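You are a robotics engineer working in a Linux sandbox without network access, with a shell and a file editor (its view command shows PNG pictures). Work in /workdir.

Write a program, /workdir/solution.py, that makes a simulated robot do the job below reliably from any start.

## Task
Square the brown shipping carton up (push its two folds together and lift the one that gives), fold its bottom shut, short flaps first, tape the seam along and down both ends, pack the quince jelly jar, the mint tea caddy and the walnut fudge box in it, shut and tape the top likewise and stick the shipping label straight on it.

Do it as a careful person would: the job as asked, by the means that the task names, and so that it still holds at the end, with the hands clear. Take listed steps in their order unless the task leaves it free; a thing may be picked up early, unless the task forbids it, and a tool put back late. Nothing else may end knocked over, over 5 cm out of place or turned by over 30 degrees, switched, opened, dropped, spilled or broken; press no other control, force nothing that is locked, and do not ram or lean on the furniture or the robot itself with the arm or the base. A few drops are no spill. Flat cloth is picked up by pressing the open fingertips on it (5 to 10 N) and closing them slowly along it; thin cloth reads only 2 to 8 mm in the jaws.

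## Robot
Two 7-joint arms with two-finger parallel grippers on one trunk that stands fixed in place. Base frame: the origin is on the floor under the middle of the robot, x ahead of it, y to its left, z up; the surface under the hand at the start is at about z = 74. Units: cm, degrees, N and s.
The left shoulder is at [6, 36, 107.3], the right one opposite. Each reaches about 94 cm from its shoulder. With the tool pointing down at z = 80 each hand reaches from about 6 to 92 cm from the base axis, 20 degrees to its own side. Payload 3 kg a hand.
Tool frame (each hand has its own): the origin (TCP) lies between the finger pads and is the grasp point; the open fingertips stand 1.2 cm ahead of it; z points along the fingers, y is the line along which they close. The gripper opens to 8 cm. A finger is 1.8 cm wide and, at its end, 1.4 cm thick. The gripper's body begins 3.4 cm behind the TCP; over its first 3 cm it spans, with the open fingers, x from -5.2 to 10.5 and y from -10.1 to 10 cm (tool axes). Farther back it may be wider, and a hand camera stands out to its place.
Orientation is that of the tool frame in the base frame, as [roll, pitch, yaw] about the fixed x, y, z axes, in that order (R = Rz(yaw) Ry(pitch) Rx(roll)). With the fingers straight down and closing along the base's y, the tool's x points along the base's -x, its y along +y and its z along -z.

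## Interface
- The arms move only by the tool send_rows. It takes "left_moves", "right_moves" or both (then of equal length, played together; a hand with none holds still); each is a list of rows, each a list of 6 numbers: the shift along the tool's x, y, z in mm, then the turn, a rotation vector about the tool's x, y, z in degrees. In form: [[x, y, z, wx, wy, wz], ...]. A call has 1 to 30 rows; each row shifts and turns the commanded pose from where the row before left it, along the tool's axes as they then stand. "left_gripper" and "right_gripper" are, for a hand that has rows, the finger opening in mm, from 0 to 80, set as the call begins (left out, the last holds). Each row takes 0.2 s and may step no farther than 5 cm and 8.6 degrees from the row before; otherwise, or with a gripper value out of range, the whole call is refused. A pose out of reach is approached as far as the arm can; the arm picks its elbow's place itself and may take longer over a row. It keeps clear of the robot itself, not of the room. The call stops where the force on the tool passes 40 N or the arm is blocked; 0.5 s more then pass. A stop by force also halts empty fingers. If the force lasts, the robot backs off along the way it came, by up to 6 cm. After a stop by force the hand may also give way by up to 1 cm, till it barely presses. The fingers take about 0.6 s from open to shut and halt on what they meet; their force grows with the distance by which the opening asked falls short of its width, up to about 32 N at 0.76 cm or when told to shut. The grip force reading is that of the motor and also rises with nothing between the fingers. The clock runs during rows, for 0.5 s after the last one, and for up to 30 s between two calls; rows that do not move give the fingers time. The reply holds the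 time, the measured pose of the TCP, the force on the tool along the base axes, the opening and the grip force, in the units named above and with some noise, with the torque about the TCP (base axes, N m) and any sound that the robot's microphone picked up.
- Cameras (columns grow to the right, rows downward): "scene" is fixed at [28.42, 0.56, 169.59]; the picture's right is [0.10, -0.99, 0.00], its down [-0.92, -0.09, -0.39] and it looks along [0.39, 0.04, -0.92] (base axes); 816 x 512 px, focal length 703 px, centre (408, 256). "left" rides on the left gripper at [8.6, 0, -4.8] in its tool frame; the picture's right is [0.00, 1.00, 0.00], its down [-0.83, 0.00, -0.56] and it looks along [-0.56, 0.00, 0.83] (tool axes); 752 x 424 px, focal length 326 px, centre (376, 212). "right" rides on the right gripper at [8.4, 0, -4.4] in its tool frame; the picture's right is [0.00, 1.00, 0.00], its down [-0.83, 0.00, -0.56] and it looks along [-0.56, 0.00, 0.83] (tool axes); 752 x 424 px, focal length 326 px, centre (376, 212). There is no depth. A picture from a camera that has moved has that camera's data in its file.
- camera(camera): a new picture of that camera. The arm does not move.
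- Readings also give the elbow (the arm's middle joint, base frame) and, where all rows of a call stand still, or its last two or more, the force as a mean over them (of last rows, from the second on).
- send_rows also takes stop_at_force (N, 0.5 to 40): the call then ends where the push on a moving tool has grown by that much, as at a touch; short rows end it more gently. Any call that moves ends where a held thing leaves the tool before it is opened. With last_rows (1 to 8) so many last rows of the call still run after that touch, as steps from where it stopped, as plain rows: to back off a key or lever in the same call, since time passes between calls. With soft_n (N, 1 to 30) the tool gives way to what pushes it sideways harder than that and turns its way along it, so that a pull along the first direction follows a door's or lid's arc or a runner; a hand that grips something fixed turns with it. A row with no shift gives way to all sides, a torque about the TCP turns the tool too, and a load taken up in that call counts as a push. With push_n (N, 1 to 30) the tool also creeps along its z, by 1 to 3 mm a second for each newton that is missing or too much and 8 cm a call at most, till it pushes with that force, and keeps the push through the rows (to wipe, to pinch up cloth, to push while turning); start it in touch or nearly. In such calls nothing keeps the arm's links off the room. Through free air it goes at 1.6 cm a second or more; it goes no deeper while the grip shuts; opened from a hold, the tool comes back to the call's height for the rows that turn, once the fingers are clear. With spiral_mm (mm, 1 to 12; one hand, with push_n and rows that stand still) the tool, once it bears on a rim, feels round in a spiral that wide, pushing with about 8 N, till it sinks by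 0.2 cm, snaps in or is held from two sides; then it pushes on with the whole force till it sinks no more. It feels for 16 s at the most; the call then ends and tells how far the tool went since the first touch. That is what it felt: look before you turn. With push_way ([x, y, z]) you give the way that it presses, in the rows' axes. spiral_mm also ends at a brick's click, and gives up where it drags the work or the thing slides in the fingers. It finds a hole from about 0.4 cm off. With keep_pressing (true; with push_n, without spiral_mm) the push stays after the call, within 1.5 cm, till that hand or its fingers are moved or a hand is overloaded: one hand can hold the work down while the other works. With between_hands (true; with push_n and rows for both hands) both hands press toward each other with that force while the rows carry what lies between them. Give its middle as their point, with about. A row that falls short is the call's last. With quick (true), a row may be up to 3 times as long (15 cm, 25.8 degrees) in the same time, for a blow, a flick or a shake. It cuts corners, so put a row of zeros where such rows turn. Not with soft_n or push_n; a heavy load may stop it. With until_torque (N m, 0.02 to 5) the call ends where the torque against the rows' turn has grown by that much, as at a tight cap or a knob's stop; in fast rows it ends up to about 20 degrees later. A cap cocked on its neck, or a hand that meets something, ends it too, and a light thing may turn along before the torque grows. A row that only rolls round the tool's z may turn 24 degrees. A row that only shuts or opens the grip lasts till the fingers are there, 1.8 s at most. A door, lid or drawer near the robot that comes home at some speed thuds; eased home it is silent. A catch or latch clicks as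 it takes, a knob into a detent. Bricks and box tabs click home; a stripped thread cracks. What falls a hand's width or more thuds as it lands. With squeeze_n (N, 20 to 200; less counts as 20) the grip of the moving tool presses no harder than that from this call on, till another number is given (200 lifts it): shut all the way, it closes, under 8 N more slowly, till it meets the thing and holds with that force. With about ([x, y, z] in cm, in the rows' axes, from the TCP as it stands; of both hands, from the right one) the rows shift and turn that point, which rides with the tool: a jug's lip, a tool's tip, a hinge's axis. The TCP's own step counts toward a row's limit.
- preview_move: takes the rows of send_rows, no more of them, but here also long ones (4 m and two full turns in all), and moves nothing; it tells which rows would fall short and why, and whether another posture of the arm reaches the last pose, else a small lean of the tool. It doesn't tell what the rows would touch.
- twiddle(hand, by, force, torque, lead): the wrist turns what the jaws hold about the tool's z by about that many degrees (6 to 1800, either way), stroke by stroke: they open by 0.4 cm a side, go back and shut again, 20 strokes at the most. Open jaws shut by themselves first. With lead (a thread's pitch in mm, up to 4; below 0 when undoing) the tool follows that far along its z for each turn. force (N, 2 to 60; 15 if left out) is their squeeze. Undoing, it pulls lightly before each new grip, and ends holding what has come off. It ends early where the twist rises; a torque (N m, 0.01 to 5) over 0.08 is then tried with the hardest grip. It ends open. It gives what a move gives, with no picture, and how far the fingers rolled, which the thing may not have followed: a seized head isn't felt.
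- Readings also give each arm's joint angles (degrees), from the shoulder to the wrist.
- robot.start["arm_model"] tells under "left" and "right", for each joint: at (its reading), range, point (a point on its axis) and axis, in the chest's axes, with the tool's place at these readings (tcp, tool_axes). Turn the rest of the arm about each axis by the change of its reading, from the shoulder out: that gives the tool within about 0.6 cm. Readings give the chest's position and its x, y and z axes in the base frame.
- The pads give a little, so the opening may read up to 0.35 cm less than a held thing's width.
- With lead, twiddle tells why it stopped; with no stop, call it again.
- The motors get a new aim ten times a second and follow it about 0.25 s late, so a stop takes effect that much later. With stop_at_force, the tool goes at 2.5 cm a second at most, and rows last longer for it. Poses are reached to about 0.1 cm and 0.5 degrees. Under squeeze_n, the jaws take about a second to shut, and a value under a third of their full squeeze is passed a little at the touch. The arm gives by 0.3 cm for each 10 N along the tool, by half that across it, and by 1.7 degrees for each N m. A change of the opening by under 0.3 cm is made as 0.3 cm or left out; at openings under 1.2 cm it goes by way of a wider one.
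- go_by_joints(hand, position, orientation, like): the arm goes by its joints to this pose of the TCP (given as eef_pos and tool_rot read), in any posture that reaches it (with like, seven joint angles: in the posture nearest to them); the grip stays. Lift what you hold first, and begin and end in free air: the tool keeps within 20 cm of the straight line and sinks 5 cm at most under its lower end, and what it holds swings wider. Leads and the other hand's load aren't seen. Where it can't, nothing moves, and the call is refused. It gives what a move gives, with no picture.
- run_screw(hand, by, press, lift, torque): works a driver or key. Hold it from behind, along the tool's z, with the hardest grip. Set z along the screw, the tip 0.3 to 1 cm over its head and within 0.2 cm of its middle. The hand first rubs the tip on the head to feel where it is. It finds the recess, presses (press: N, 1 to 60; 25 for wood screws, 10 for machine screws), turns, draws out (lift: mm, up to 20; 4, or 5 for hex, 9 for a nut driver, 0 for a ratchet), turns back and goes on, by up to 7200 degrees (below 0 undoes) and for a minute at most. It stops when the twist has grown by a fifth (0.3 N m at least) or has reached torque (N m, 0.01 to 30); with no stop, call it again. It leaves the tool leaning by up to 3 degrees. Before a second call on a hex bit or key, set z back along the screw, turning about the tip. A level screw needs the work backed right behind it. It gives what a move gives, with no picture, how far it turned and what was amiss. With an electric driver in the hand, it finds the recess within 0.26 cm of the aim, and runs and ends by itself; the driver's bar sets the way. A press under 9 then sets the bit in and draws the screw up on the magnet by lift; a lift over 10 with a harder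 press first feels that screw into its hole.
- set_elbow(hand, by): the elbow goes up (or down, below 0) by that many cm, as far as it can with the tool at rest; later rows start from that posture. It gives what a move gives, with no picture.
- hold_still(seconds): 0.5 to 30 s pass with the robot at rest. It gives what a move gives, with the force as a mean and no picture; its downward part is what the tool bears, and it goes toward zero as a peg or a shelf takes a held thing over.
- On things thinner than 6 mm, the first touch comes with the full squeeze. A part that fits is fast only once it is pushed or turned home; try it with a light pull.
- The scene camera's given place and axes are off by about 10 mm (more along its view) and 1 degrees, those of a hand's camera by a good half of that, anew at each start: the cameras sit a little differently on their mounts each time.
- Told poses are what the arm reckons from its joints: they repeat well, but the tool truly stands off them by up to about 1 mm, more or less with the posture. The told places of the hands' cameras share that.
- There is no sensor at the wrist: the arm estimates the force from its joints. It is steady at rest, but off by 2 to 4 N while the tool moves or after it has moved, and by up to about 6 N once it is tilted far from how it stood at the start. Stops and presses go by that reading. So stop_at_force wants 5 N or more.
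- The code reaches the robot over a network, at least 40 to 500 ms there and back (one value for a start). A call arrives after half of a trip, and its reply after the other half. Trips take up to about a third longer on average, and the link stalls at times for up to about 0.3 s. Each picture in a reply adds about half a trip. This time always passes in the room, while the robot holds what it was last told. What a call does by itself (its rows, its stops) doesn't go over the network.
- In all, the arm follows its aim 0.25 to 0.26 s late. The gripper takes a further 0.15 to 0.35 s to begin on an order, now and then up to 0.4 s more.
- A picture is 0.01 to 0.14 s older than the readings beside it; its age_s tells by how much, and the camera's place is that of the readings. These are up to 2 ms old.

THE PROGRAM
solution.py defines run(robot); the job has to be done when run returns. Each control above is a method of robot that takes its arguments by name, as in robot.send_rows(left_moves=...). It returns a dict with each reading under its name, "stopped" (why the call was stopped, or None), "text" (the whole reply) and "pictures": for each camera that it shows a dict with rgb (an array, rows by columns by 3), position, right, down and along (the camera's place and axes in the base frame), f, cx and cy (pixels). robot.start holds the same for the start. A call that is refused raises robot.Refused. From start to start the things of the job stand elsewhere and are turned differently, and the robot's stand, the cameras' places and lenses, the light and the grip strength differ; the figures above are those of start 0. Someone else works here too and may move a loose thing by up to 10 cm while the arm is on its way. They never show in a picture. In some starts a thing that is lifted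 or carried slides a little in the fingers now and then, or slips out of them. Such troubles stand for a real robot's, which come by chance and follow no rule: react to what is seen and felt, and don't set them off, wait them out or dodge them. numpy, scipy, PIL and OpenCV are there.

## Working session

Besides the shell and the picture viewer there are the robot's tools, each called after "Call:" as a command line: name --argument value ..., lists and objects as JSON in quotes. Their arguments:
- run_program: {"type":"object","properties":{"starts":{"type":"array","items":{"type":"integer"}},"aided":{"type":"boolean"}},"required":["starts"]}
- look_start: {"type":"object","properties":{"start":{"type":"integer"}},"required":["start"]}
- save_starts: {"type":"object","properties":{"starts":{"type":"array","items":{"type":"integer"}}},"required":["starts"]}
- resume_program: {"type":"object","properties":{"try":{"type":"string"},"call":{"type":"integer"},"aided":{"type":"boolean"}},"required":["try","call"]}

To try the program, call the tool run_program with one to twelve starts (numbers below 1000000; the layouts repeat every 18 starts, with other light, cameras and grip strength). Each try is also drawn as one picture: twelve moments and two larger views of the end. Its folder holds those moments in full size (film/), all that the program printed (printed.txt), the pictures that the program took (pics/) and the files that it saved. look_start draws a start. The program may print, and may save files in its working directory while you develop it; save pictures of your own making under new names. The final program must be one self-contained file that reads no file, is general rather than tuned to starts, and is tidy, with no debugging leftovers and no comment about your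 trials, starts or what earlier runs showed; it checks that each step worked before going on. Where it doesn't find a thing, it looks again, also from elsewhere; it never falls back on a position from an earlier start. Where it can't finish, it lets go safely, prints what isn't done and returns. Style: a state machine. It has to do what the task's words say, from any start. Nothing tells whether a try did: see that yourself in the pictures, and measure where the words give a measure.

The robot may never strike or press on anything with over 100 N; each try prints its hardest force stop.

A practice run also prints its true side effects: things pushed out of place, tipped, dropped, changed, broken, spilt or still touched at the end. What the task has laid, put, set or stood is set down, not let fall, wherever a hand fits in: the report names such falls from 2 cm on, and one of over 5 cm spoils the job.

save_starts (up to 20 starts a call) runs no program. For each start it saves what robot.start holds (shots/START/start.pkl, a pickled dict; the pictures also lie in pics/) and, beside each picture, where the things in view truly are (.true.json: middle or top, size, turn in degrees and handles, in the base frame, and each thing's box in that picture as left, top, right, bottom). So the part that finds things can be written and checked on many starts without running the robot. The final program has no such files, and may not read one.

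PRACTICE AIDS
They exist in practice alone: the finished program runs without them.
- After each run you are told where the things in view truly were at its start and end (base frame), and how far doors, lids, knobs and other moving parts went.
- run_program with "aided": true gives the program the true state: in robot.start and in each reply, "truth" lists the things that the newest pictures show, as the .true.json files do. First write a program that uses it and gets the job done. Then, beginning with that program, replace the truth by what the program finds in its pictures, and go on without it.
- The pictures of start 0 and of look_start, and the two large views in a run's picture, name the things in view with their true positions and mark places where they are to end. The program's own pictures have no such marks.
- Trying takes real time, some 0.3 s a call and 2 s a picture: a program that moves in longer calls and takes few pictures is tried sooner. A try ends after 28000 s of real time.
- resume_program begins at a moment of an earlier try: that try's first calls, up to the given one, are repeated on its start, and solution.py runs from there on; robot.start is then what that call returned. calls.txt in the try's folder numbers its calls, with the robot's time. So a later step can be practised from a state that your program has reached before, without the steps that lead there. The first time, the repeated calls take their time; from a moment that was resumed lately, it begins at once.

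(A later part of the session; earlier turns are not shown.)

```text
truly, at the start (base frame, cm): brown shipping carton middle [69.2, 1.5, 74.2], turned -90.0 degrees; quince jelly jar middle [59.3, 26.9, 78.7], turned -101.0 degrees; brown shipping carton inside top [64.7, 1.5, 81.8], turned -90.0 degrees; mint tea caddy middle [68.6, 25.1, 78.9], turned -101.0 degrees; walnut fudge box middle [77.9, 23.3, 77.2], turned -101.0 degrees; shipping label middle [77.7, -32.0, 82.7], turned -84.0 degrees; brown shipping carton back bottom flap middle [60.3, -13.5, 75.1], turned to 0.0 degrees (shut 90.0, open 0.0); brown shipping carton back wall middle [69.2, -13.5, 75.1], turned to 178.0 degrees (shut 90.0, open 0.0); brown shipping carton back top flap middle [78.1, -13.5, 75.1], turned to 0.0 degrees (shut 90.0, open 0.0); label feeder middle [80.2, -31.7, 78.9], turned -84.0 degrees; brown shipping carton front bottom flap middle [60.3, 1.5, 74.2], turned to 0.0 degrees (shut 90.0, open 0.0); gift board middle [68.6, 25.1, 74.6], turned -101.0 degrees; brown shipping carton left bottom flap middle [60.7, 5.0, 74.8], turned to 0.0 degrees (shut 90.0, open 0.0); brown shipping carton left wall middle [69.2, 5.0, 74.8], turned to 2.0 degrees (shut 90.0, open 0.0); mailing board middle [71.4, -39.8, 74.6], turned -84.0 degrees; brown shipping carton front top flap middle [78.1, 1.5, 74.2], turned to 0.0 degrees (shut 90.0, open 0.0)
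truly, at the end (base frame, cm): brown shipping carton middle [63.7, -13.1, 79.2], turned 174.0 degrees; shipping label middle [63.9, -9.1, 84.5], turned -96.0 degrees; brown shipping carton front top flap middle [64.1, -9.3, 84.3], turned to 90.3 degrees (shut 90.0, open 0.0); brown shipping carton right top flap middle [56.9, -4.7, 83.9], turned to 90.0 degrees (shut 90.0, open 0.0); red tape gun middle [69.7, -45.2, 78.1], turned 6.0 degrees; gift board middle [68.6, 25.1, 74.6], turned -101.0 degrees; mailing board middle [71.5, -39.8, 74.6], turned -85.0 degrees; label feeder middle [80.4, -31.7, 78.9], turned -85.0 degrees; brown shipping carton left top flap middle [71.6, -6.3, 83.9], turned to 90.0 degrees (shut 90.0, open 0.0); brown shipping carton right wall middle [53.1, -4.4, 79.2], turned to 88.5 degrees (shut 90.0, open 0.0); brown shipping carton back top flap middle [64.5, -1.6, 84.3], turned to 90.3 degrees (shut 90.0, open 0.0)
truly, parts that move: brown shipping carton back bottom flap turns from 90 (shut) to 0 (open) degrees: 0 at the start, -1.4 to 90.4 on the way, 90 at the end; brown shipping carton back wall turns from 90 (shut) to 0 (open) degrees: 178 at the start, 45 to 178 on the way, 91.5 at the end; brown shipping carton back top flap turns from 90 (shut) to 0 (open) degrees: 0 at the start, -120.1 to 90.3 on the way, 90.3 at the end; brown shipping carton front bottom flap turns from 90 (shut) to 0 (open) degrees: 0 at the start, -2.1 to 90.3 on the way, 90 at the end; brown shipping carton left bottom flap turns from 90 (shut) to 0 (open) degrees: 0 at the start, -0.8 to 148.3 on the way, 89.7 at the end; brown shipping carton left wall turns from 90 (shut) to 0 (open) degrees: 2 at the start, 2 to 135 on the way, 88.5 at the end; brown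 shipping carton front top flap turns from 90 (shut) to 0 (open) degrees: 0 at the start, -120.4 to 90.3 on the way, 90.3 at the end; brown shipping carton right bottom flap turns from 90 (shut) to 0 (open) degrees: -0 at the start, -0 to 152.1 on the way, 89.7 at the end
label -0.0,-3.8 -0.2
The carton is packed, taped and labelled.

start 84: the program ran to its end; ended at 1239 s after 405 calls; force stops 0; side effects: none; picture: runs/098_start84/film.png
truly, at the start (base frame, cm): brown shipping carton middle [64.2, 1.5, 74.2], turned -90.0 degrees; quince jelly jar middle [54.6, 23.6, 78.7], turned -88.0 degrees; brown shipping carton inside top [59.7, 1.5, 81.8], turned -90.0 degrees; mint tea caddy middle [64.1, 23.9, 78.9], turned -88.0 degrees; walnut fudge box middle [73.6, 24.3, 77.2], turned -88.0 degrees; shipping label middle [72.0, -34.3, 82.7], turned -94.0 degrees; laundry lamp switch middle [64.0, 56.6, 110.1], turned to 12.0 degrees (shut -12.0, open 12.0); label feeder middle [74.6, -34.5, 78.9], turned -94.0 degrees; gift board middle [64.1, 24.0, 74.6], turned -88.0 degrees; brown shipping carton right wall middle [64.2, -17.0, 74.4], turned to 2.0 degrees (shut 90.0, open 0.0); brown shipping carton right bottom flap middle [55.7, -17.0, 74.4], turned to -0.0 degrees (shut 90.0, open 0.0); brown shipping carton back wall middle [64.2, -13.5, 75.1], turned to 178.0 degrees (shut 90.0, open 0.0); brown shipping carton back bottom flap middle [55.3, -13.5, 75.1], turned to 0.0 degrees (shut 90.0, open 0.0); brown shipping carton right top flap middle [72.7, -17.0, 74.4], turned to -0.0 degrees (shut 90.0, open 0.0); brown shipping carton back top flap middle [73.1, -13.5, 75.1], turned to 0.0 degrees (shut 90.0, open 0.0); red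 tape gun middle [62.6, -46.0, 78.1], turned -4.0 degrees
truly, at the end (base frame, cm): brown shipping carton middle [59.9, -13.3, 79.2], turned 180.0 degrees; shipping label middle [59.9, -9.4, 84.5], turned -90.0 degrees; laundry lamp switch middle [64.0, 56.6, 110.1], turned to 12.0 degrees (shut -12.0, open 12.0); brown shipping carton front top flap middle [59.9, -9.5, 84.3], turned to 90.3 degrees (shut 90.0, open 0.0); red tape gun middle [62.3, -46.0, 78.1], turned -5.0 degrees; brown shipping carton right top flap middle [52.4, -5.5, 83.9], turned to 90.0 degrees (shut 90.0, open 0.0); mailing board middle [64.6, -40.9, 74.6], turned -95.0 degrees; label feeder middle [74.8, -34.5, 78.9], turned -95.0 degrees; gift board middle [64.1, 23.9, 74.6], turned -88.0 degrees; brown shipping carton left top flap middle [67.1, -5.8, 83.9], turned to 90.0 degrees (shut 90.0, open 0.0); brown shipping carton back top flap middle [59.6, -1.8, 84.3], turned to 90.3 degrees (shut 90.0, open 0.0); brown shipping carton right wall middle [48.6, -5.6, 79.2], turned to 88.5 degrees (shut 90.0, open 0.0)
truly, parts that move: laundry lamp switch turns from -12 (shut) to 12 (open) degrees: 12 at the start, 12 to 12 on the way, 12 at the end; brown shipping carton right wall turns from 90 (shut) to 0 (open) degrees: 2 at the start, 2 to 135 on the way, 88.5 at the end; brown shipping carton right bottom flap turns from 90 (shut) to 0 (open) degrees: -0 at the start, -0 to 154 on the way, 89.7 at the end; brown shipping carton back wall turns from 90 (shut) to 0 (open) degrees: 178 at the start, 45 to 178 on the way, 91.5 at the end; brown shipping carton back bottom flap turns from 90 (shut) to 0 (open) degrees: 0 at the start, -1.5 to 90.4 on the way, 90 at the end; brown shipping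 carton right top flap turns from 90 (shut) to 0 (open) degrees: -0 at the start, -0 to 95.9 on the way, 90 at the end; brown shipping carton back top flap turns from 90 (shut) to 0 (open) degrees: 0 at the start, -119.6 to 90.3 on the way, 90.3 at the end; breaker panel door turns from 0 (shut) to 100 (open) degrees: 0 at the start, 0 to 0 on the way, 0 at the end
sag None #106
label 0.1,-3.9 0.4
The carton is packed, taped and labelled.

start 85: the program ran to its end; ended at 697 s after 307 calls; force stops 6, the hardest at 40 N; side effects: laundry lamp switch was changed; breaker door is still touched; picture: runs/098_start85/film.png
truly, at the start (base frame, cm): brown shipping carton middle [69.2, 1.5, 74.2], turned -90.0 degrees; quince jelly jar middle [77.0, 20.5, 78.7], turned 76.0 degrees; brown shipping carton inside top [64.7, 1.5, 81.8], turned -90.0 degrees; mint tea caddy middle [67.8, 22.7, 78.9], turned 77.0 degrees; walnut fudge box middle [58.6, 24.9, 77.2], turned 76.0 degrees; shipping label middle [78.7, -33.5, 82.7], turned -87.0 degrees; brown shipping carton back wall middle [69.2, -13.5, 75.1], turned to 178.0 degrees (shut 90.0, open 0.0); brown shipping carton back bottom flap middle [60.3, -13.5, 75.1], turned to 0.0 degrees (shut 90.0, open 0.0); label feeder middle [81.3, -33.4, 78.9], turned -87.0 degrees; brown shipping carton back top flap middle [78.1, -13.5, 75.1], turned to 0.0 degrees (shut 90.0, open 0.0); mailing board middle [72.0, -41.1, 74.6], turned -87.0 degrees; red tape gun middle [70.8, -46.3, 78.1], turned 3.0 degrees; brown shipping carton left bottom flap middle [60.7, 5.0, 74.8], turned to 0.0 degrees (shut 90.0, open 0.0); gift board middle [67.8, 22.7, 74.6], turned 76.0 degrees; brown shipping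 carton front bottom flap middle [60.3, 1.5, 74.2], turned to 0.0 degrees (shut 90.0, open 0.0); brown shipping carton left wall middle [69.2, 5.0, 74.8], turned to 2.0 degrees (shut 90.0, open 0.0)
truly, at the end (base frame, cm): brown shipping carton middle [64.3, 1.9, 79.2], turned -6.0 degrees; quince jelly jar middle [64.2, -1.8, 77.9], turned 84.0 degrees; brown shipping carton inside top [63.4, -5.8, 74.8], turned -6.0 degrees; mint tea caddy middle [74.9, 50.2, 76.6], turned 134.0 degrees; walnut fudge box middle [58.6, 24.9, 77.2], turned 76.0 degrees; shipping label middle [78.7, -33.5, 82.7], turned -87.0 degrees; gift board middle [67.8, 22.7, 74.6], turned 76.0 degrees; brown shipping carton back top flap middle [62.8, -17.1, 85.5], turned to -71.5 degrees (shut 90.0, open 0.0); brown shipping carton left top flap middle [52.6, -4.6, 87.7], turned to 0.2 degrees (shut 90.0, open 0.0); brown shipping carton back wall middle [63.2, -13.5, 79.2], turned to 92.5 degrees (shut 90.0, open 0.0); red tape gun middle [69.8, -46.3, 78.1], turned 3.0 degrees; brown shipping carton front top flap middle [64.7, 5.5, 85.5], turned to -72.2 degrees (shut 90.0, open 0.0); brown shipping carton right top flap middle [74.8, -7.0, 87.7], turned to 0.1 degrees (shut 90.0, open 0.0); mailing board middle [72.0, -41.1, 74.6], turned -87.0 degrees; brown shipping carton left wall middle [52.6, -4.6, 79.2], turned to 87.5 degrees (shut 90.0, open 0.0)
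truly, parts that move: brown shipping carton back wall turns from 90 (shut) to 0 (open) degrees: 178 at the start, 45 to 178 on the way, 92.5 at the end; brown shipping carton back bottom flap turns from 90 (shut) to 0 (open) degrees: 0 at the start, -1.5 to 90.3 on the way, 90.2 at the end; brown shipping carton back top flap turns from 90 (shut) to 0 (open) degrees: 0 at the start, -119.4 to 1.2 on the way, -71.5 at the end; brown shipping carton left bottom flap turns from 90 (shut) to 0 (open) degrees: 0 at the start, -1.5 to 146.6 on the way, 89.9 at the end; brown shipping carton front bottom flap turns from 90 (shut) to 0 (open) degrees: 0 at the start, -2 to 90.3 on the way, 90.2 at the end; brown shipping carton left wall turns from 90 (shut) to 0 (open) degrees: 2 at the start, 2 to 135 on the way, 87.5 at the end; brown shipping carton right bottom flap turns from 90 (shut) to 0 (open) degrees: -0 at the start, -0 to 156.1 on the way, 91.6 at the end; brown shipping carton right wall turns from 90 (shut) to 0 (open) degrees: 2 at the start, 2 to 135 on the way, 87.5 at the end
 hand): the arm was blocked (hand on something outside); the command
! pick_toppled_gift #257 stopped in row 3 (left hand): the force on the tool passed its limit at 40 N (the readings
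! recover #260 stopped in row 3 (left hand): the arm was blocked (hand on something outside); the command
! recover #263 stopped in row 3 (left hand): the arm was blocked (hand on something outside); the command
! recover #266 stopped in row 2 (left hand): the arm was blocked (hand on something outside); the command
! pick_toppled_gift #267 stopped in row 2 (left hand): the force on the tool passed its limit at 40 N (the readings
! recover #270 stopped in row 3 (left hand): the arm was blocked (hand on something outside); the command
! recover #273 stopped in row 2 (left hand): the arm was blocked (hand on something outside); the command
! recover #276 stopped in row 2 (left hand): the arm was blocked (hand on something outside); the command
! pick_toppled_gift #277 stopped in row 2 (left hand): the force on the tool passed its limit at 40 N (the readings
! recover #280 stopped in row 3 (left hand): the arm was blocked (hand on something outside); the command
! recover #283 stopped in row 2 (left hand): the arm was blocked (hand on something outside); the command
! recover #286 stopped in row 2 (left hand): the arm was blocked (hand on something outside); the command
! pick_toppled_gift #287 stopped in row 2 (left hand): the force on the tool passed its limit at 40 N (the readings
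! recover #290 stopped in row 2 (left hand): the arm was blocked (hand on something outside); the command
! recover #293 stopped in row 2 (left hand): the arm was blocked (hand on something outside); the command
! recover #296 stopped in row 2 (left hand): the arm was blocked (hand on something outside); the command
! pick_toppled_gift #297 stopped in row 3 (left hand): the force on the tool passed its limit at 40 N (the readings
! recover #300 stopped in row 3 (left hand): the arm was blocked (hand on something outside); the command
! recover #303 stopped in row 2 (left hand): the arm was blocked (hand on something outside); the command
! recover #306 stopped in row 2 (left hand): the arm was blocked (hand on something outside); the command
Not done: packing the gifts, shutting the top, taping the top, sticking the label on. Last trouble: stopped in row 3 (left hand): the force on the tool passed its limit at 40 N (the readings are from after the stop); the commanded pose is now the measured one.

start 86: the program ran to its end; ended at 1068 s after 403 calls; force stops 1, the hardest at 40 N; side effects: none; picture: runs/098_start86/film.png
truly, at the start (base frame, cm): brown shipping carton middle [69.2, -3.5, 74.2], turned -90.0 degrees; quince jelly jar middle [59.7, 19.7, 78.7], turned -90.0 degrees; brown shipping carton inside top [64.7, -3.5, 81.8], turned -90.0 degrees; mint tea caddy middle [69.2, 19.7, 78.9], turned -90.0 degrees; walnut fudge box middle [78.7, 19.8, 77.2], turned -90.0 degrees; shipping label middle [77.9, -37.9, 82.7], turned -94.0 degrees; gift board middle [69.2, 19.7, 74.6], turned -90.0 degrees; brown shipping carton back bottom flap middle [60.3, -18.5, 75.1], turned to 0.0 degrees (shut 90.0, open 0.0); brown shipping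 carton back wall middle [69.2, -18.5, 75.1], turned to 178.0 degrees (shut 90.0, open 0.0); brown shipping carton back top flap middle [78.1, -18.5, 75.1], turned to 0.0 degrees (shut 90.0, open 0.0); brown shipping carton front bottom flap middle [60.3, -3.5, 74.2], turned to 0.0 degrees (shut 90.0, open 0.0); label feeder middle [80.5, -38.1, 78.9], turned -94.0 degrees; brown shipping carton left bottom flap middle [60.7, 0.0, 74.8], turned to 0.0 degrees (shut 90.0, open 0.0); mailing board middle [70.5, -44.6, 74.6], turned -94.0 degrees; brown shipping carton left wall middle [69.2, 0.0, 74.8], turned to 2.0 degrees (shut 90.0, open 0.0); red tape gun middle [68.7, -49.7, 78.1], turned -4.0 degrees
truly, at the end (base frame, cm): brown shipping carton middle [63.2, -18.3, 79.2], turned 173.0 degrees; shipping label middle [64.3, -14.5, 84.5], turned -97.0 degrees; brown shipping carton front top flap middle [63.7, -14.5, 84.3], turned to 90.2 degrees (shut 90.0, open 0.0); brown shipping carton right top flap middle [56.7, -9.7, 83.9], turned to 89.9 degrees (shut 90.0, open 0.0); brown shipping carton back top flap middle [64.3, -6.8, 84.3], turned to 90.2 degrees (shut 90.0, open 0.0); brown shipping carton left top flap middle [71.3, -11.7, 83.9], turned to 90.0 degrees (shut 90.0, open 0.0); brown shipping carton right wall middle [52.9, -9.3, 79.2], turned to 88.5 degrees (shut 90.0, open 0.0); red tape gun middle [68.2, -49.8, 78.1], turned -4.0 degrees; mailing board middle [70.7, -44.6, 74.6], turned -94.0 degrees; gift board middle [69.2, 19.7, 74.6], turned -90.0 degrees
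truly, parts that move: brown shipping carton back bottom flap turns from 90 (shut) to 0 (open) degrees: 0 at the start, -1.4 to 90.4 on the way, 90 at the end; brown shipping carton back wall turns from 90 (shut) to 0 (open) degrees: 178 at the start, 45 to 178 on the way, 91.5 at the end; brown shipping carton back top flap turns from 90 (shut) to 0 (open) degrees: 0 at the start, -120.3 to 90.3 on the way, 90.2 at the end; brown shipping carton front bottom flap turns from 90 (shut) to 0 (open) degrees: 0 at the start, -2 to 90.3 on the way, 90 at the end; brown shipping carton left bottom flap turns from 90 (shut) to 0 (open) degrees: 0 at the start, -1.4 to 150.7 on the way, 89.7 at the end; brown shipping carton left wall turns from 90 (shut) to 0 (open) degrees: 2 at the start, 2 to 135 on the way, 88.5 at the end; brown shipping carton right bottom flap turns from 90 (shut) to 0 (open) degrees: -0 at the start, -0 to 154 on the way, 89.8 at the end; brown shipping carton right wall turns from 90 (shut) to 0 (open) degrees: 2 at the start, 2 to 135 on the way, 88.5 at the end
! stick_label #375 stopped in row 21 (right hand): the force on the tool passed its limit at 40 N (the readin
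label 0.7,-3.9 0.0
The carton is packed, taped and labelled.

start 87: the program ran to its end; ended at 1113 s after 380 calls; force stops 0; side effects: none; picture: runs/098_start87/film.png
truly, at the start (base frame, cm): brown shipping carton middle [74.2, 1.5, 74.2], turned -90.0 degrees; quince jelly jar middle [61.5, 26.1, 78.7], turned -104.0 degrees; brown shipping carton inside top [69.7, 1.5, 81.8], turned -90.0 degrees; mint tea caddy middle [70.7, 23.8, 78.9], turned -104.0 degrees; walnut fudge box middle [79.9, 21.5, 77.2], turned -104.0 degrees; shipping label middle [83.8, -33.9, 82.7], turned -95.0 degrees; brown shipping carton back bottom flap middle [65.3, -13.5, 75.1], turned to 0.0 degrees (shut 90.0, open 0.0); gift board middle [70.7, 23.8, 74.6], turned -104.0 degrees; brown shipping carton back wall middle [74.2, -13.5, 75.1], turned to 178.0 degrees (shut 90.0, open 0.0); brown shipping carton back top flap middle [83.1, -13.5, 75.1], turned to 0.0 degrees (shut 90.0, open 0.0); brown shipping carton left bottom flap middle [65.7, 5.0, 74.8], turned to 0.0 degrees (shut 90.0, open 0.0); brown shipping carton front bottom flap middle [65.3, 1.5, 74.2], turned to 0.0 degrees (shut 90.0, open 0.0); label feeder middle [86.4, -34.2, 78.9], turned -95.0 degrees; brown shipping carton left wall middle [74.2, 5.0, 74.8], turned to 2.0 degrees (shut 90.0, open 0.0); mailing board middle [76.2, -40.4, 74.6], turned -95.0 degrees; red tape gun middle [74.2, -45.4, 78.1], turned -5.0 degrees
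truly, at the end (base frame, cm): brown shipping carton middle [64.9, -12.7, 79.2], turned 160.0 degrees; shipping label middle [68.4, -9.6, 84.5], turned -109.0 degrees; brown shipping carton front top flap middle [66.2, -9.1, 84.3], turned to 90.2 degrees (shut 90.0, open 0.0); brown shipping carton right top flap middle [60.5, -2.8, 83.9], turned to 89.9 degrees (shut 90.0, open 0.0); red tape gun middle [73.4, -45.6, 78.1], turned -8.0 degrees; gift board middle [70.7, 23.8, 74.6], turned -104.0 degrees
truly, parts that move: brown shipping carton back bottom flap turns from 90 (shut) to 0 (open) degrees: 0 at the start, -1.1 to 90.4 on the way, 90 at the end; brown shipping carton back wall turns from 90 (shut) to 0 (open) degrees: 178 at the start, 45 to 178 on the way, 91.5 at the end; brown shipping carton back top flap turns from 90 (shut) to 0 (open) degrees: 0 at the start, -119.7 to 90.3 on the way, 90.2 at the end; brown shipping carton left bottom flap turns from 90 (shut) to 0 (open) degrees: 0 at the start, -1.4 to 150 on the way, 89.7 at the end; brown shipping carton front bottom flap turns from 90 (shut) to 0 (open) degrees: 0 at the start, -1.9 to 90.3 on the way, 89.9 at the end; brown shipping carton left wall turns from 90 (shut) to 0 (open) degrees: 2 at the start, 2 to 135 on the way, 88.5 at the end; brown shipping carton right bottom flap turns from 90 (shut) to 0 (open) degrees: -0 at the start, -0 to 155.9 on the way, 89.7 at the end; brown shipping carton right wall turns from 90 (shut) to 0 (open) degrees: 2 at the start, 2 to 135 on the way, 88.5 at the end
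label 2.3,-3.7 0.7
The carton is packed, taped and labelled.

start 88: the program ran to its end; ended at 1067 s after 379 calls; force stops 0; side effects: none; picture: runs/098_start88/film.png
truly, at the start (base frame, cm): brown shipping carton middle [74.2, 6.5, 74.2], turned -90.0 degrees; quince jelly jar middle [64.3, 33.1, 78.7], turned -107.0 degrees; brown shipping carton inside top [69.7, 6.5, 81.8], turned -90.0 degrees; mint tea caddy middle [73.4, 30.2, 78.9], turned -107.0 degrees; walnut fudge box middle [82.4, 27.3, 77.2], turned -107.0 degrees; shipping label middle [84.0, -28.6, 82.7], turned -91.0 degrees; brown shipping carton back bottom flap middle [65.3, -8.5, 75.1], turned to 0.0 degrees (shut 90.0, open 0.0); brown shipping carton right bottom flap middle [65.7, -12.0, 74.4], turned to -0.0 degrees (shut 90.0, open 0.0); brown shipping carton back wall middle [74.2, -8.5, 75.1], turned to 178.0 degrees (shut 90.0, open 0.0); gift board middle [73.4, 30.2, 74.6], turned -107.0 degrees; brown shipping carton front bottom flap middle [65.3, 6.5, 74.2], turned to 0.0 degrees (shut 90.0, open 0.0); laundry lamp switch middle [74.0, 61.6, 110.1], turned to 12.0 degrees (shut -12.0, open 12.0); brown shipping carton left bottom flap middle [65.7, 10.0, 74.8], turned to 0.0 degrees (shut 90.0, open 0.0); brown shipping carton back top flap middle [83.1, -8.5, 75.1], turned to 0.0 degrees (shut 90.0, open 0.0); brown shipping carton left wall middle [74.2, 10.0, 74.8], turned to 2.0 degrees (shut 90.0, open 0.0); label feeder middle [86.6, -28.7, 78.9], turned -91.0 degrees
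truly, at the end (base frame, cm): brown shipping carton middle [66.9, -7.9, 79.2], turned 160.0 degrees; shipping label middle [68.5, -4.2, 84.5], turned -110.0 degrees; laundry lamp switch middle [74.0, 61.6, 110.1], turned to 12.0 degrees (shut -12.0, open 12.0); red tape gun middle [74.9, -41.3, 78.1], turned -1.0 degrees; gift board middle [73.4, 30.2, 74.6], turned -107.0 degrees; brown shipping carton front top flap middle [68.1, -4.3, 84.3], turned to 90.3 degrees (shut 90.0, open 0.0); brown shipping carton right top flap middle [62.4, 1.9, 83.9], turned to 90.0 degrees (shut 90.0, open 0.0)
truly, parts that move: brown shipping carton back bottom flap turns from 90 (shut) to 0 (open) degrees: 0 at the start, -1.5 to 90.4 on the way, 90 at the end; brown shipping carton right bottom flap turns from 90 (shut) to 0 (open) degrees: -0 at the start, -0 to 153.9 on the way, 89.8 at the end; brown shipping carton back wall turns from 90 (shut) to 0 (open) degrees: 178 at the start, 45 to 178 on the way, 91.4 at the end; brown shipping carton front bottom flap turns from 90 (shut) to 0 (open) degrees: 0 at the start, -2.1 to 90.4 on the way, 90 at the end; laundry lamp switch turns from -12 (shut) to 12 (open) degrees: 12 at the start, 12 to 12 on the way, 12 at the end; brown shipping carton left bottom flap turns from 90 (shut) to 0 (open) degrees: 0 at the start, -1.5 to 151.1 on the way, 89.7 at the end; brown shipping carton back top flap turns from 90 (shut) to 0 (open) degrees: 0 at the start, -120.1 to 90.3 on the way, 90.3 at the end; brown shipping carton left wall turns from 90 (shut) to 0 (open) degrees: 2 at the start, 2 to 135 on the way, 88.6 at the end
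label 0.4,-3.8 -0.2
The carton is packed, taped and labelled.
```

```bash
cd /workdir && ls && wc -l src/* && cat src/a_geometry* src/b_views*
```

```text
build.py
dev
pics
runs
shots
solution.py
src
start0
tmp
trace.txt
  112 src/a_geometry.py
  132 src/b_views.py
  243 src/c_models.py
  187 src/d_finding.py
  137 src/e_arms.py
  163 src/f_poses.py
  686 src/g_job.py
 1660 total
"""Squares, shuts, tapes, packs and labels a shipping carton with two arms. Units: cm, degrees, N."""
import collections
import contextlib
import copy
import functools
import itertools
import math
import re

import cv2
import numpy as np
from scipy.optimize import least_squares
from scipy.spatial.transform import Rotation

# ---------------------------------------------------------------- geometry

X, Y, Z = np.eye(3)
TABLE = 74.0
HANDS = {'left': 1, 'right': -1}


def unit(v):
    v = np.asarray(v, float)
    return v / np.linalg.norm(v)


def sin(degrees):
    return math.sin(math.radians(degrees))


def cos(degrees):
    return math.cos(math.radians(degrees))


def wrap(angle, period=360):
    return (angle + period / 2) % period - period / 2


def turn(axis, degrees):
    x, y, z = axis
    K = np.array([[0, -z, y], [z, 0, -x], [-y, x, 0]])
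    return np.eye(3) + sin(degrees) * K + (1 - cos(degrees)) * K @ K


def axes(z, x):
    """Rotation with the given z axis and its x axis as near as can be to x."""
    z = unit(z)
    x = unit(np.asarray(x, float) - z * np.dot(x, z))
    return np.column_stack([x, np.cross(z, x), z])


def pose(position, R=np.eye(3)):
    T = np.eye(4)
    T[:3, :3], T[:3, 3] = R, position
    return T


def level(position, yaw):
    return pose(position, turn(Z, yaw))


def yaw_of(T):
    return math.degrees(math.atan2(T[1, 0], T[0, 0]))


def apply(T, points):
    return np.asarray(points, float) @ T[:3, :3].T + T[:3, 3]


def local(T, points):
    return (np.asarray(points, float) - T[:3, 3]) @ T[:3, :3]


def in_base(frames, parts, vectors, points=True):
    """Points or directions in the base frame, each given in the frame of its part."""
    return np.einsum('nij,nj->ni', frames[parts, :3, :3], vectors) + points * frames[parts, :3, 3]


def shifted(T, by):
    return pose(T[:3, 3] + np.asarray(by, float), T[:3, :3])


def lifted(T, height):
    return pose([T[0, 3], T[1, 3], height], T[:3, :3])


def placed(R, tool_point, place):
    """Pose with rotation R that puts a point of the tool at a place."""
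    return pose(np.asarray(place, float) - R @ np.asarray(tool_point, float), R)


def blend(A, B, share):
    spin = Rotation.from_matrix(A[:3, :3].T @ B[:3, :3]).as_rotvec()
    return pose(A[:3, 3] + share * (B[:3, 3] - A[:3, 3]), A[:3, :3] @ Rotation.from_rotvec(share * spin).as_matrix())


def apart(A, B):
    """Distance and angle between two poses."""
    angle = Rotation.from_matrix(A[:3, :3].T @ B[:3, :3]).magnitude()
    return float(np.linalg.norm(A[:3, 3] - B[:3, 3])), math.degrees(angle)


def both(make):
    """What make gives for each side (1 is left), by hand."""
    return {hand: make(side) for hand, side in HANDS.items()}


def other_hand(hand):
    return 'right' if hand == 'left' else 'left'


DOWN = axes(-Z, -X)


# ---------------------------------------------------------------- pictures

DIRECTIONS = 12
STILL = np.zeros((1, 3))

# Colours, as the logarithms of red over green, blue over green and green, each with its spread.
COLOURS = {
    'mat': ((-.1, -.25, 4.4), (.17, .17, 1.5)), 'card': ((.33, -.46, 4.3), (.2, .25, 2)),
    'gift board': ((.28, -.5, 4.6), (.2, .22, 1.1)), 'mailing board': ((.24, -.38, 4.8), (.22, .25, 1.2)),
    'jar': ((.3, -.78, 4.6), (.25, .3, 1.3)), 'caddy': ((-.45, -.58, 4.4), (.33, .35, 1.3)),
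    'fudge': ((.12, -.19, 5.1), (.23, .23, 1.1)), 'label': ((.04, -.05, 5.35), (.23, .23, 1)),
    'gun': ((1, -.1, 4.2), (.6, .45, 1.6)),
}


class View:
    """A hand camera's picture with the camera's pose."""

    def __init__(self, hand, picture, mount=np.eye(4)):
        self.hand, self.rgb = hand, np.ascontiguousarray(picture['rgb'])
        self.f, self.centre = picture['f'], np.array([picture['cx'], picture['cy']], float) - .5
        self.told = pose(picture['position'], axes(picture['along'], picture['right']))
        self.T = self.told @ mount
        self.size = np.array(self.rgb.shape[1::-1])
        self.maps = {}

    def project(self, points):
        p = local(self.T, points)
        return self.centre + self.f * p[..., :2] / np.maximum(p[..., 2:], 1e-3)

    def rays(self, pixels):
        p = (np.asarray(pixels, float) - self.centre) / self.f
        return np.concatenate([p, np.ones_like(p[..., :1])], -1)

    def free(self, pixels, margin=3):
        """Which pixels lie inside the picture and clear of the camera's own open fingers."""
        u, v = np.moveaxis(self.rays(pixels)[..., :2], -1, 0)
        inside = ((pixels >= margin) & (pixels <= self.size - 1 - margin)).all(-1)
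        return inside & ~((v > .2) & (abs(u) > .3) & (abs(u) < .62 + 1.3 * (v - .2)))

    def usable(self):
        return np.array([self.free(np.column_stack(np.broadcast_arrays(np.arange(self.size[0]), row))) for row in range(self.size[1])])

    def tones(self):
        return cv2.GaussianBlur(np.log(self.rgb + np.float32(10)), (0, 0), .9)

    def gaps(self):
        """For each direction, the distance in tenths of a pixel from each pixel to the nearest edge that runs that way."""
        dx, dy = (cv2.Sobel(self.tones, -1, *order, scale=125) for order in ((1, 0), (0, 1)))
        edges = (cv2.Canny(np.int16(dx), np.int16(dy), 35, 80, L2gradient=True) > 0) & self.usable
        a, b = (cv2.GaussianBlur(term.sum(2), (0, 0), 1.5) for term in (-2 * dx * dy, dy * dy - dx * dx))
        direction = np.arctan2(a, b) * DIRECTIONS / (2 * np.pi)
        clear = (np.uint8(~edges | (abs(wrap(direction - k, DIRECTIONS)) > 1)) for k in range(DIRECTIONS))
        return np.array([cv2.convertScaleAbs(cv2.distanceTransform(mask, cv2.DIST_L2, 3).clip(0, 25), alpha=10) for mask in clear])

    def support(self, tolerance, direction, row, column):
        """Near 1 on an edge that runs in this direction, and near 0 on average, however busy the picture is."""
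        near = np.exp(-.5 * (np.arange(256, dtype=np.float32) / (10 * tolerance)) ** 2)
        if tolerance not in self.maps:
            self.maps[tolerance] = np.array([cv2.blur(near[gaps], (61, 61))[::8, ::8].copy() for gaps in self.gaps])
        return (near[self.gaps[direction, row, column]] - self.maps[tolerance][direction, row >> 3, column >> 3]) * self.usable[row, column]

    def likeness(self, colour, points, shifts=STILL):
        """For each shift of the points: 1 where they have this colour, -1 where they have another, 0 where they are not seen."""
        if colour not in self.maps:
            middle, spread = np.float32(COLOURS[colour])
            off = (self.tones @ np.float32([[1, 0, 0], [-1, -1, 1], [0, 1, 0]]) - middle) / spread
            self.maps[colour] = np.int8((200 * np.exp(-.5 * (off ** 2).sum(2) ** 2) - 100) * self.usable)
        return self.maps[colour][self.trace(points, Z, shifts)[1:]] / 100

    def trace(self, points, tangents=Z, shifts=STILL):
        """For each shift of the points: the direction of their tangents in the picture, their row and their column."""
        R = self.T[:3, :3]
        x, y, z = np.float32(local(self.T, points).T)[:, None] + np.float32(shifts @ R).T[..., None]
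        u, v = x / np.maximum(z, 1e-3), y / np.maximum(z, 1e-3)
        dx, dy, dz = np.float32(tangents @ R).T
        direction = np.int32(np.arctan2(dy - v * dz, dx - u * dz) * (DIRECTIONS / np.pi) + (DIRECTIONS + .5)) % DIRECTIONS
        column, row = (np.int32(np.clip(self.f * w + float(c + .5), 0, n - 1)) for w, c, n in zip((u, v), self.centre, self.size))
        return direction, row, column

    def edge_near(self, pixels, normals, reach):
        """How far along each normal the clearest edge within reach lies, and whether there is one."""
        steps = np.arange(-reach - 1, reach + 1.1, .5)
        slope = 0
        for aside in (-1.5, 0, 1.5):
            line = (pixels + aside * normals[:, ::-1] * [1, -1])[:, None] + steps[:, None] * normals[:, None]
            tones = cv2.remap(self.tones, np.float32(line), None, cv2.INTER_LINEAR)
            slope = slope + (tones[:, 2:] - tones[:, :-2]) / 3
        slope = np.linalg.norm(slope, axis=2)
        before, at, after = slope[:, :-2], slope[:, 1:-1], slope[:, 2:]
        merit = np.sqrt(at) * ((at >= before) & (at > after) & (at > .03)) * np.exp(-(steps[2:-2] / reach) ** 2)
        best = np.arange(len(pixels)), merit.argmax(1)
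        between = (after - before)[best] / np.maximum((2 * at - before - after)[best], 1e-6) / 4
        return steps[2:-2][best[1]] + between, merit[best] > 0


def calibrate(views):
    """Corrections to the told mounts of the hand cameras, from features matched between overlapping views."""
    sift, matcher, found = cv2.SIFT_create(2500, contrastThreshold=.012), cv2.BFMatcher(), []
    for view in views:
        grey = cv2.cvtColor(view.rgb, cv2.COLOR_RGB2GRAY)
        keys, marks = sift.detectAndCompute(np.uint8(255 * np.sqrt(grey / 255)), None)
        pixels = np.array([k.pt for k in keys]) - .25
        keep = view.free(pixels) & (np.array([k.size for k in keys]) < 12)
        found.append((view.rays(pixels[keep]), np.sqrt(marks[keep] / marks[keep].sum(1, keepdims=True))))
    pairs = []
    for i, j in itertools.combinations(range(len(views)), 2):
        good = [a for a, b in matcher.knnMatch(found[i][1], found[j][1], k=2) if a.distance < .8 * b.distance]
        pairs.append((views[i], views[j], found[i][0][[m.queryIdx for m in good]], found[j][0][[m.trainIdx for m in good]]))

    def mounts(p):
        return {hand: pose(q[:3], Rotation.from_rotvec(q[3:], degrees=True).as_matrix()) for hand, q in zip(HANDS, p.reshape(2, 6))}

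    def misses(p):
        M, out = mounts(p), []
        for a, b, ra, rb in pairs:
            T = np.linalg.inv(a.told @ M[a.hand]) @ b.told @ M[b.hand]
            E = np.cross(T[:3, 3], T[:3, :3].T).T
            la, lb = rb @ E.T, ra @ E
            out.append(a.f * (ra * la).sum(1) / np.sqrt((la[:, :2] ** 2 + lb[:, :2] ** 2).sum(1) + 1e-12))
        return np.concatenate(out)

    p = np.zeros(12)
    for scale, gate in ((3, 14), (1, 6), (.4, 2)):
        use = abs(misses(p)) < gate
        p = least_squares(lambda q: np.r_[misses(q)[use], q * .6], p, loss='cauchy', f_scale=scale).x
    return mounts(p), int((abs(misses(p)) < .8).sum())
```

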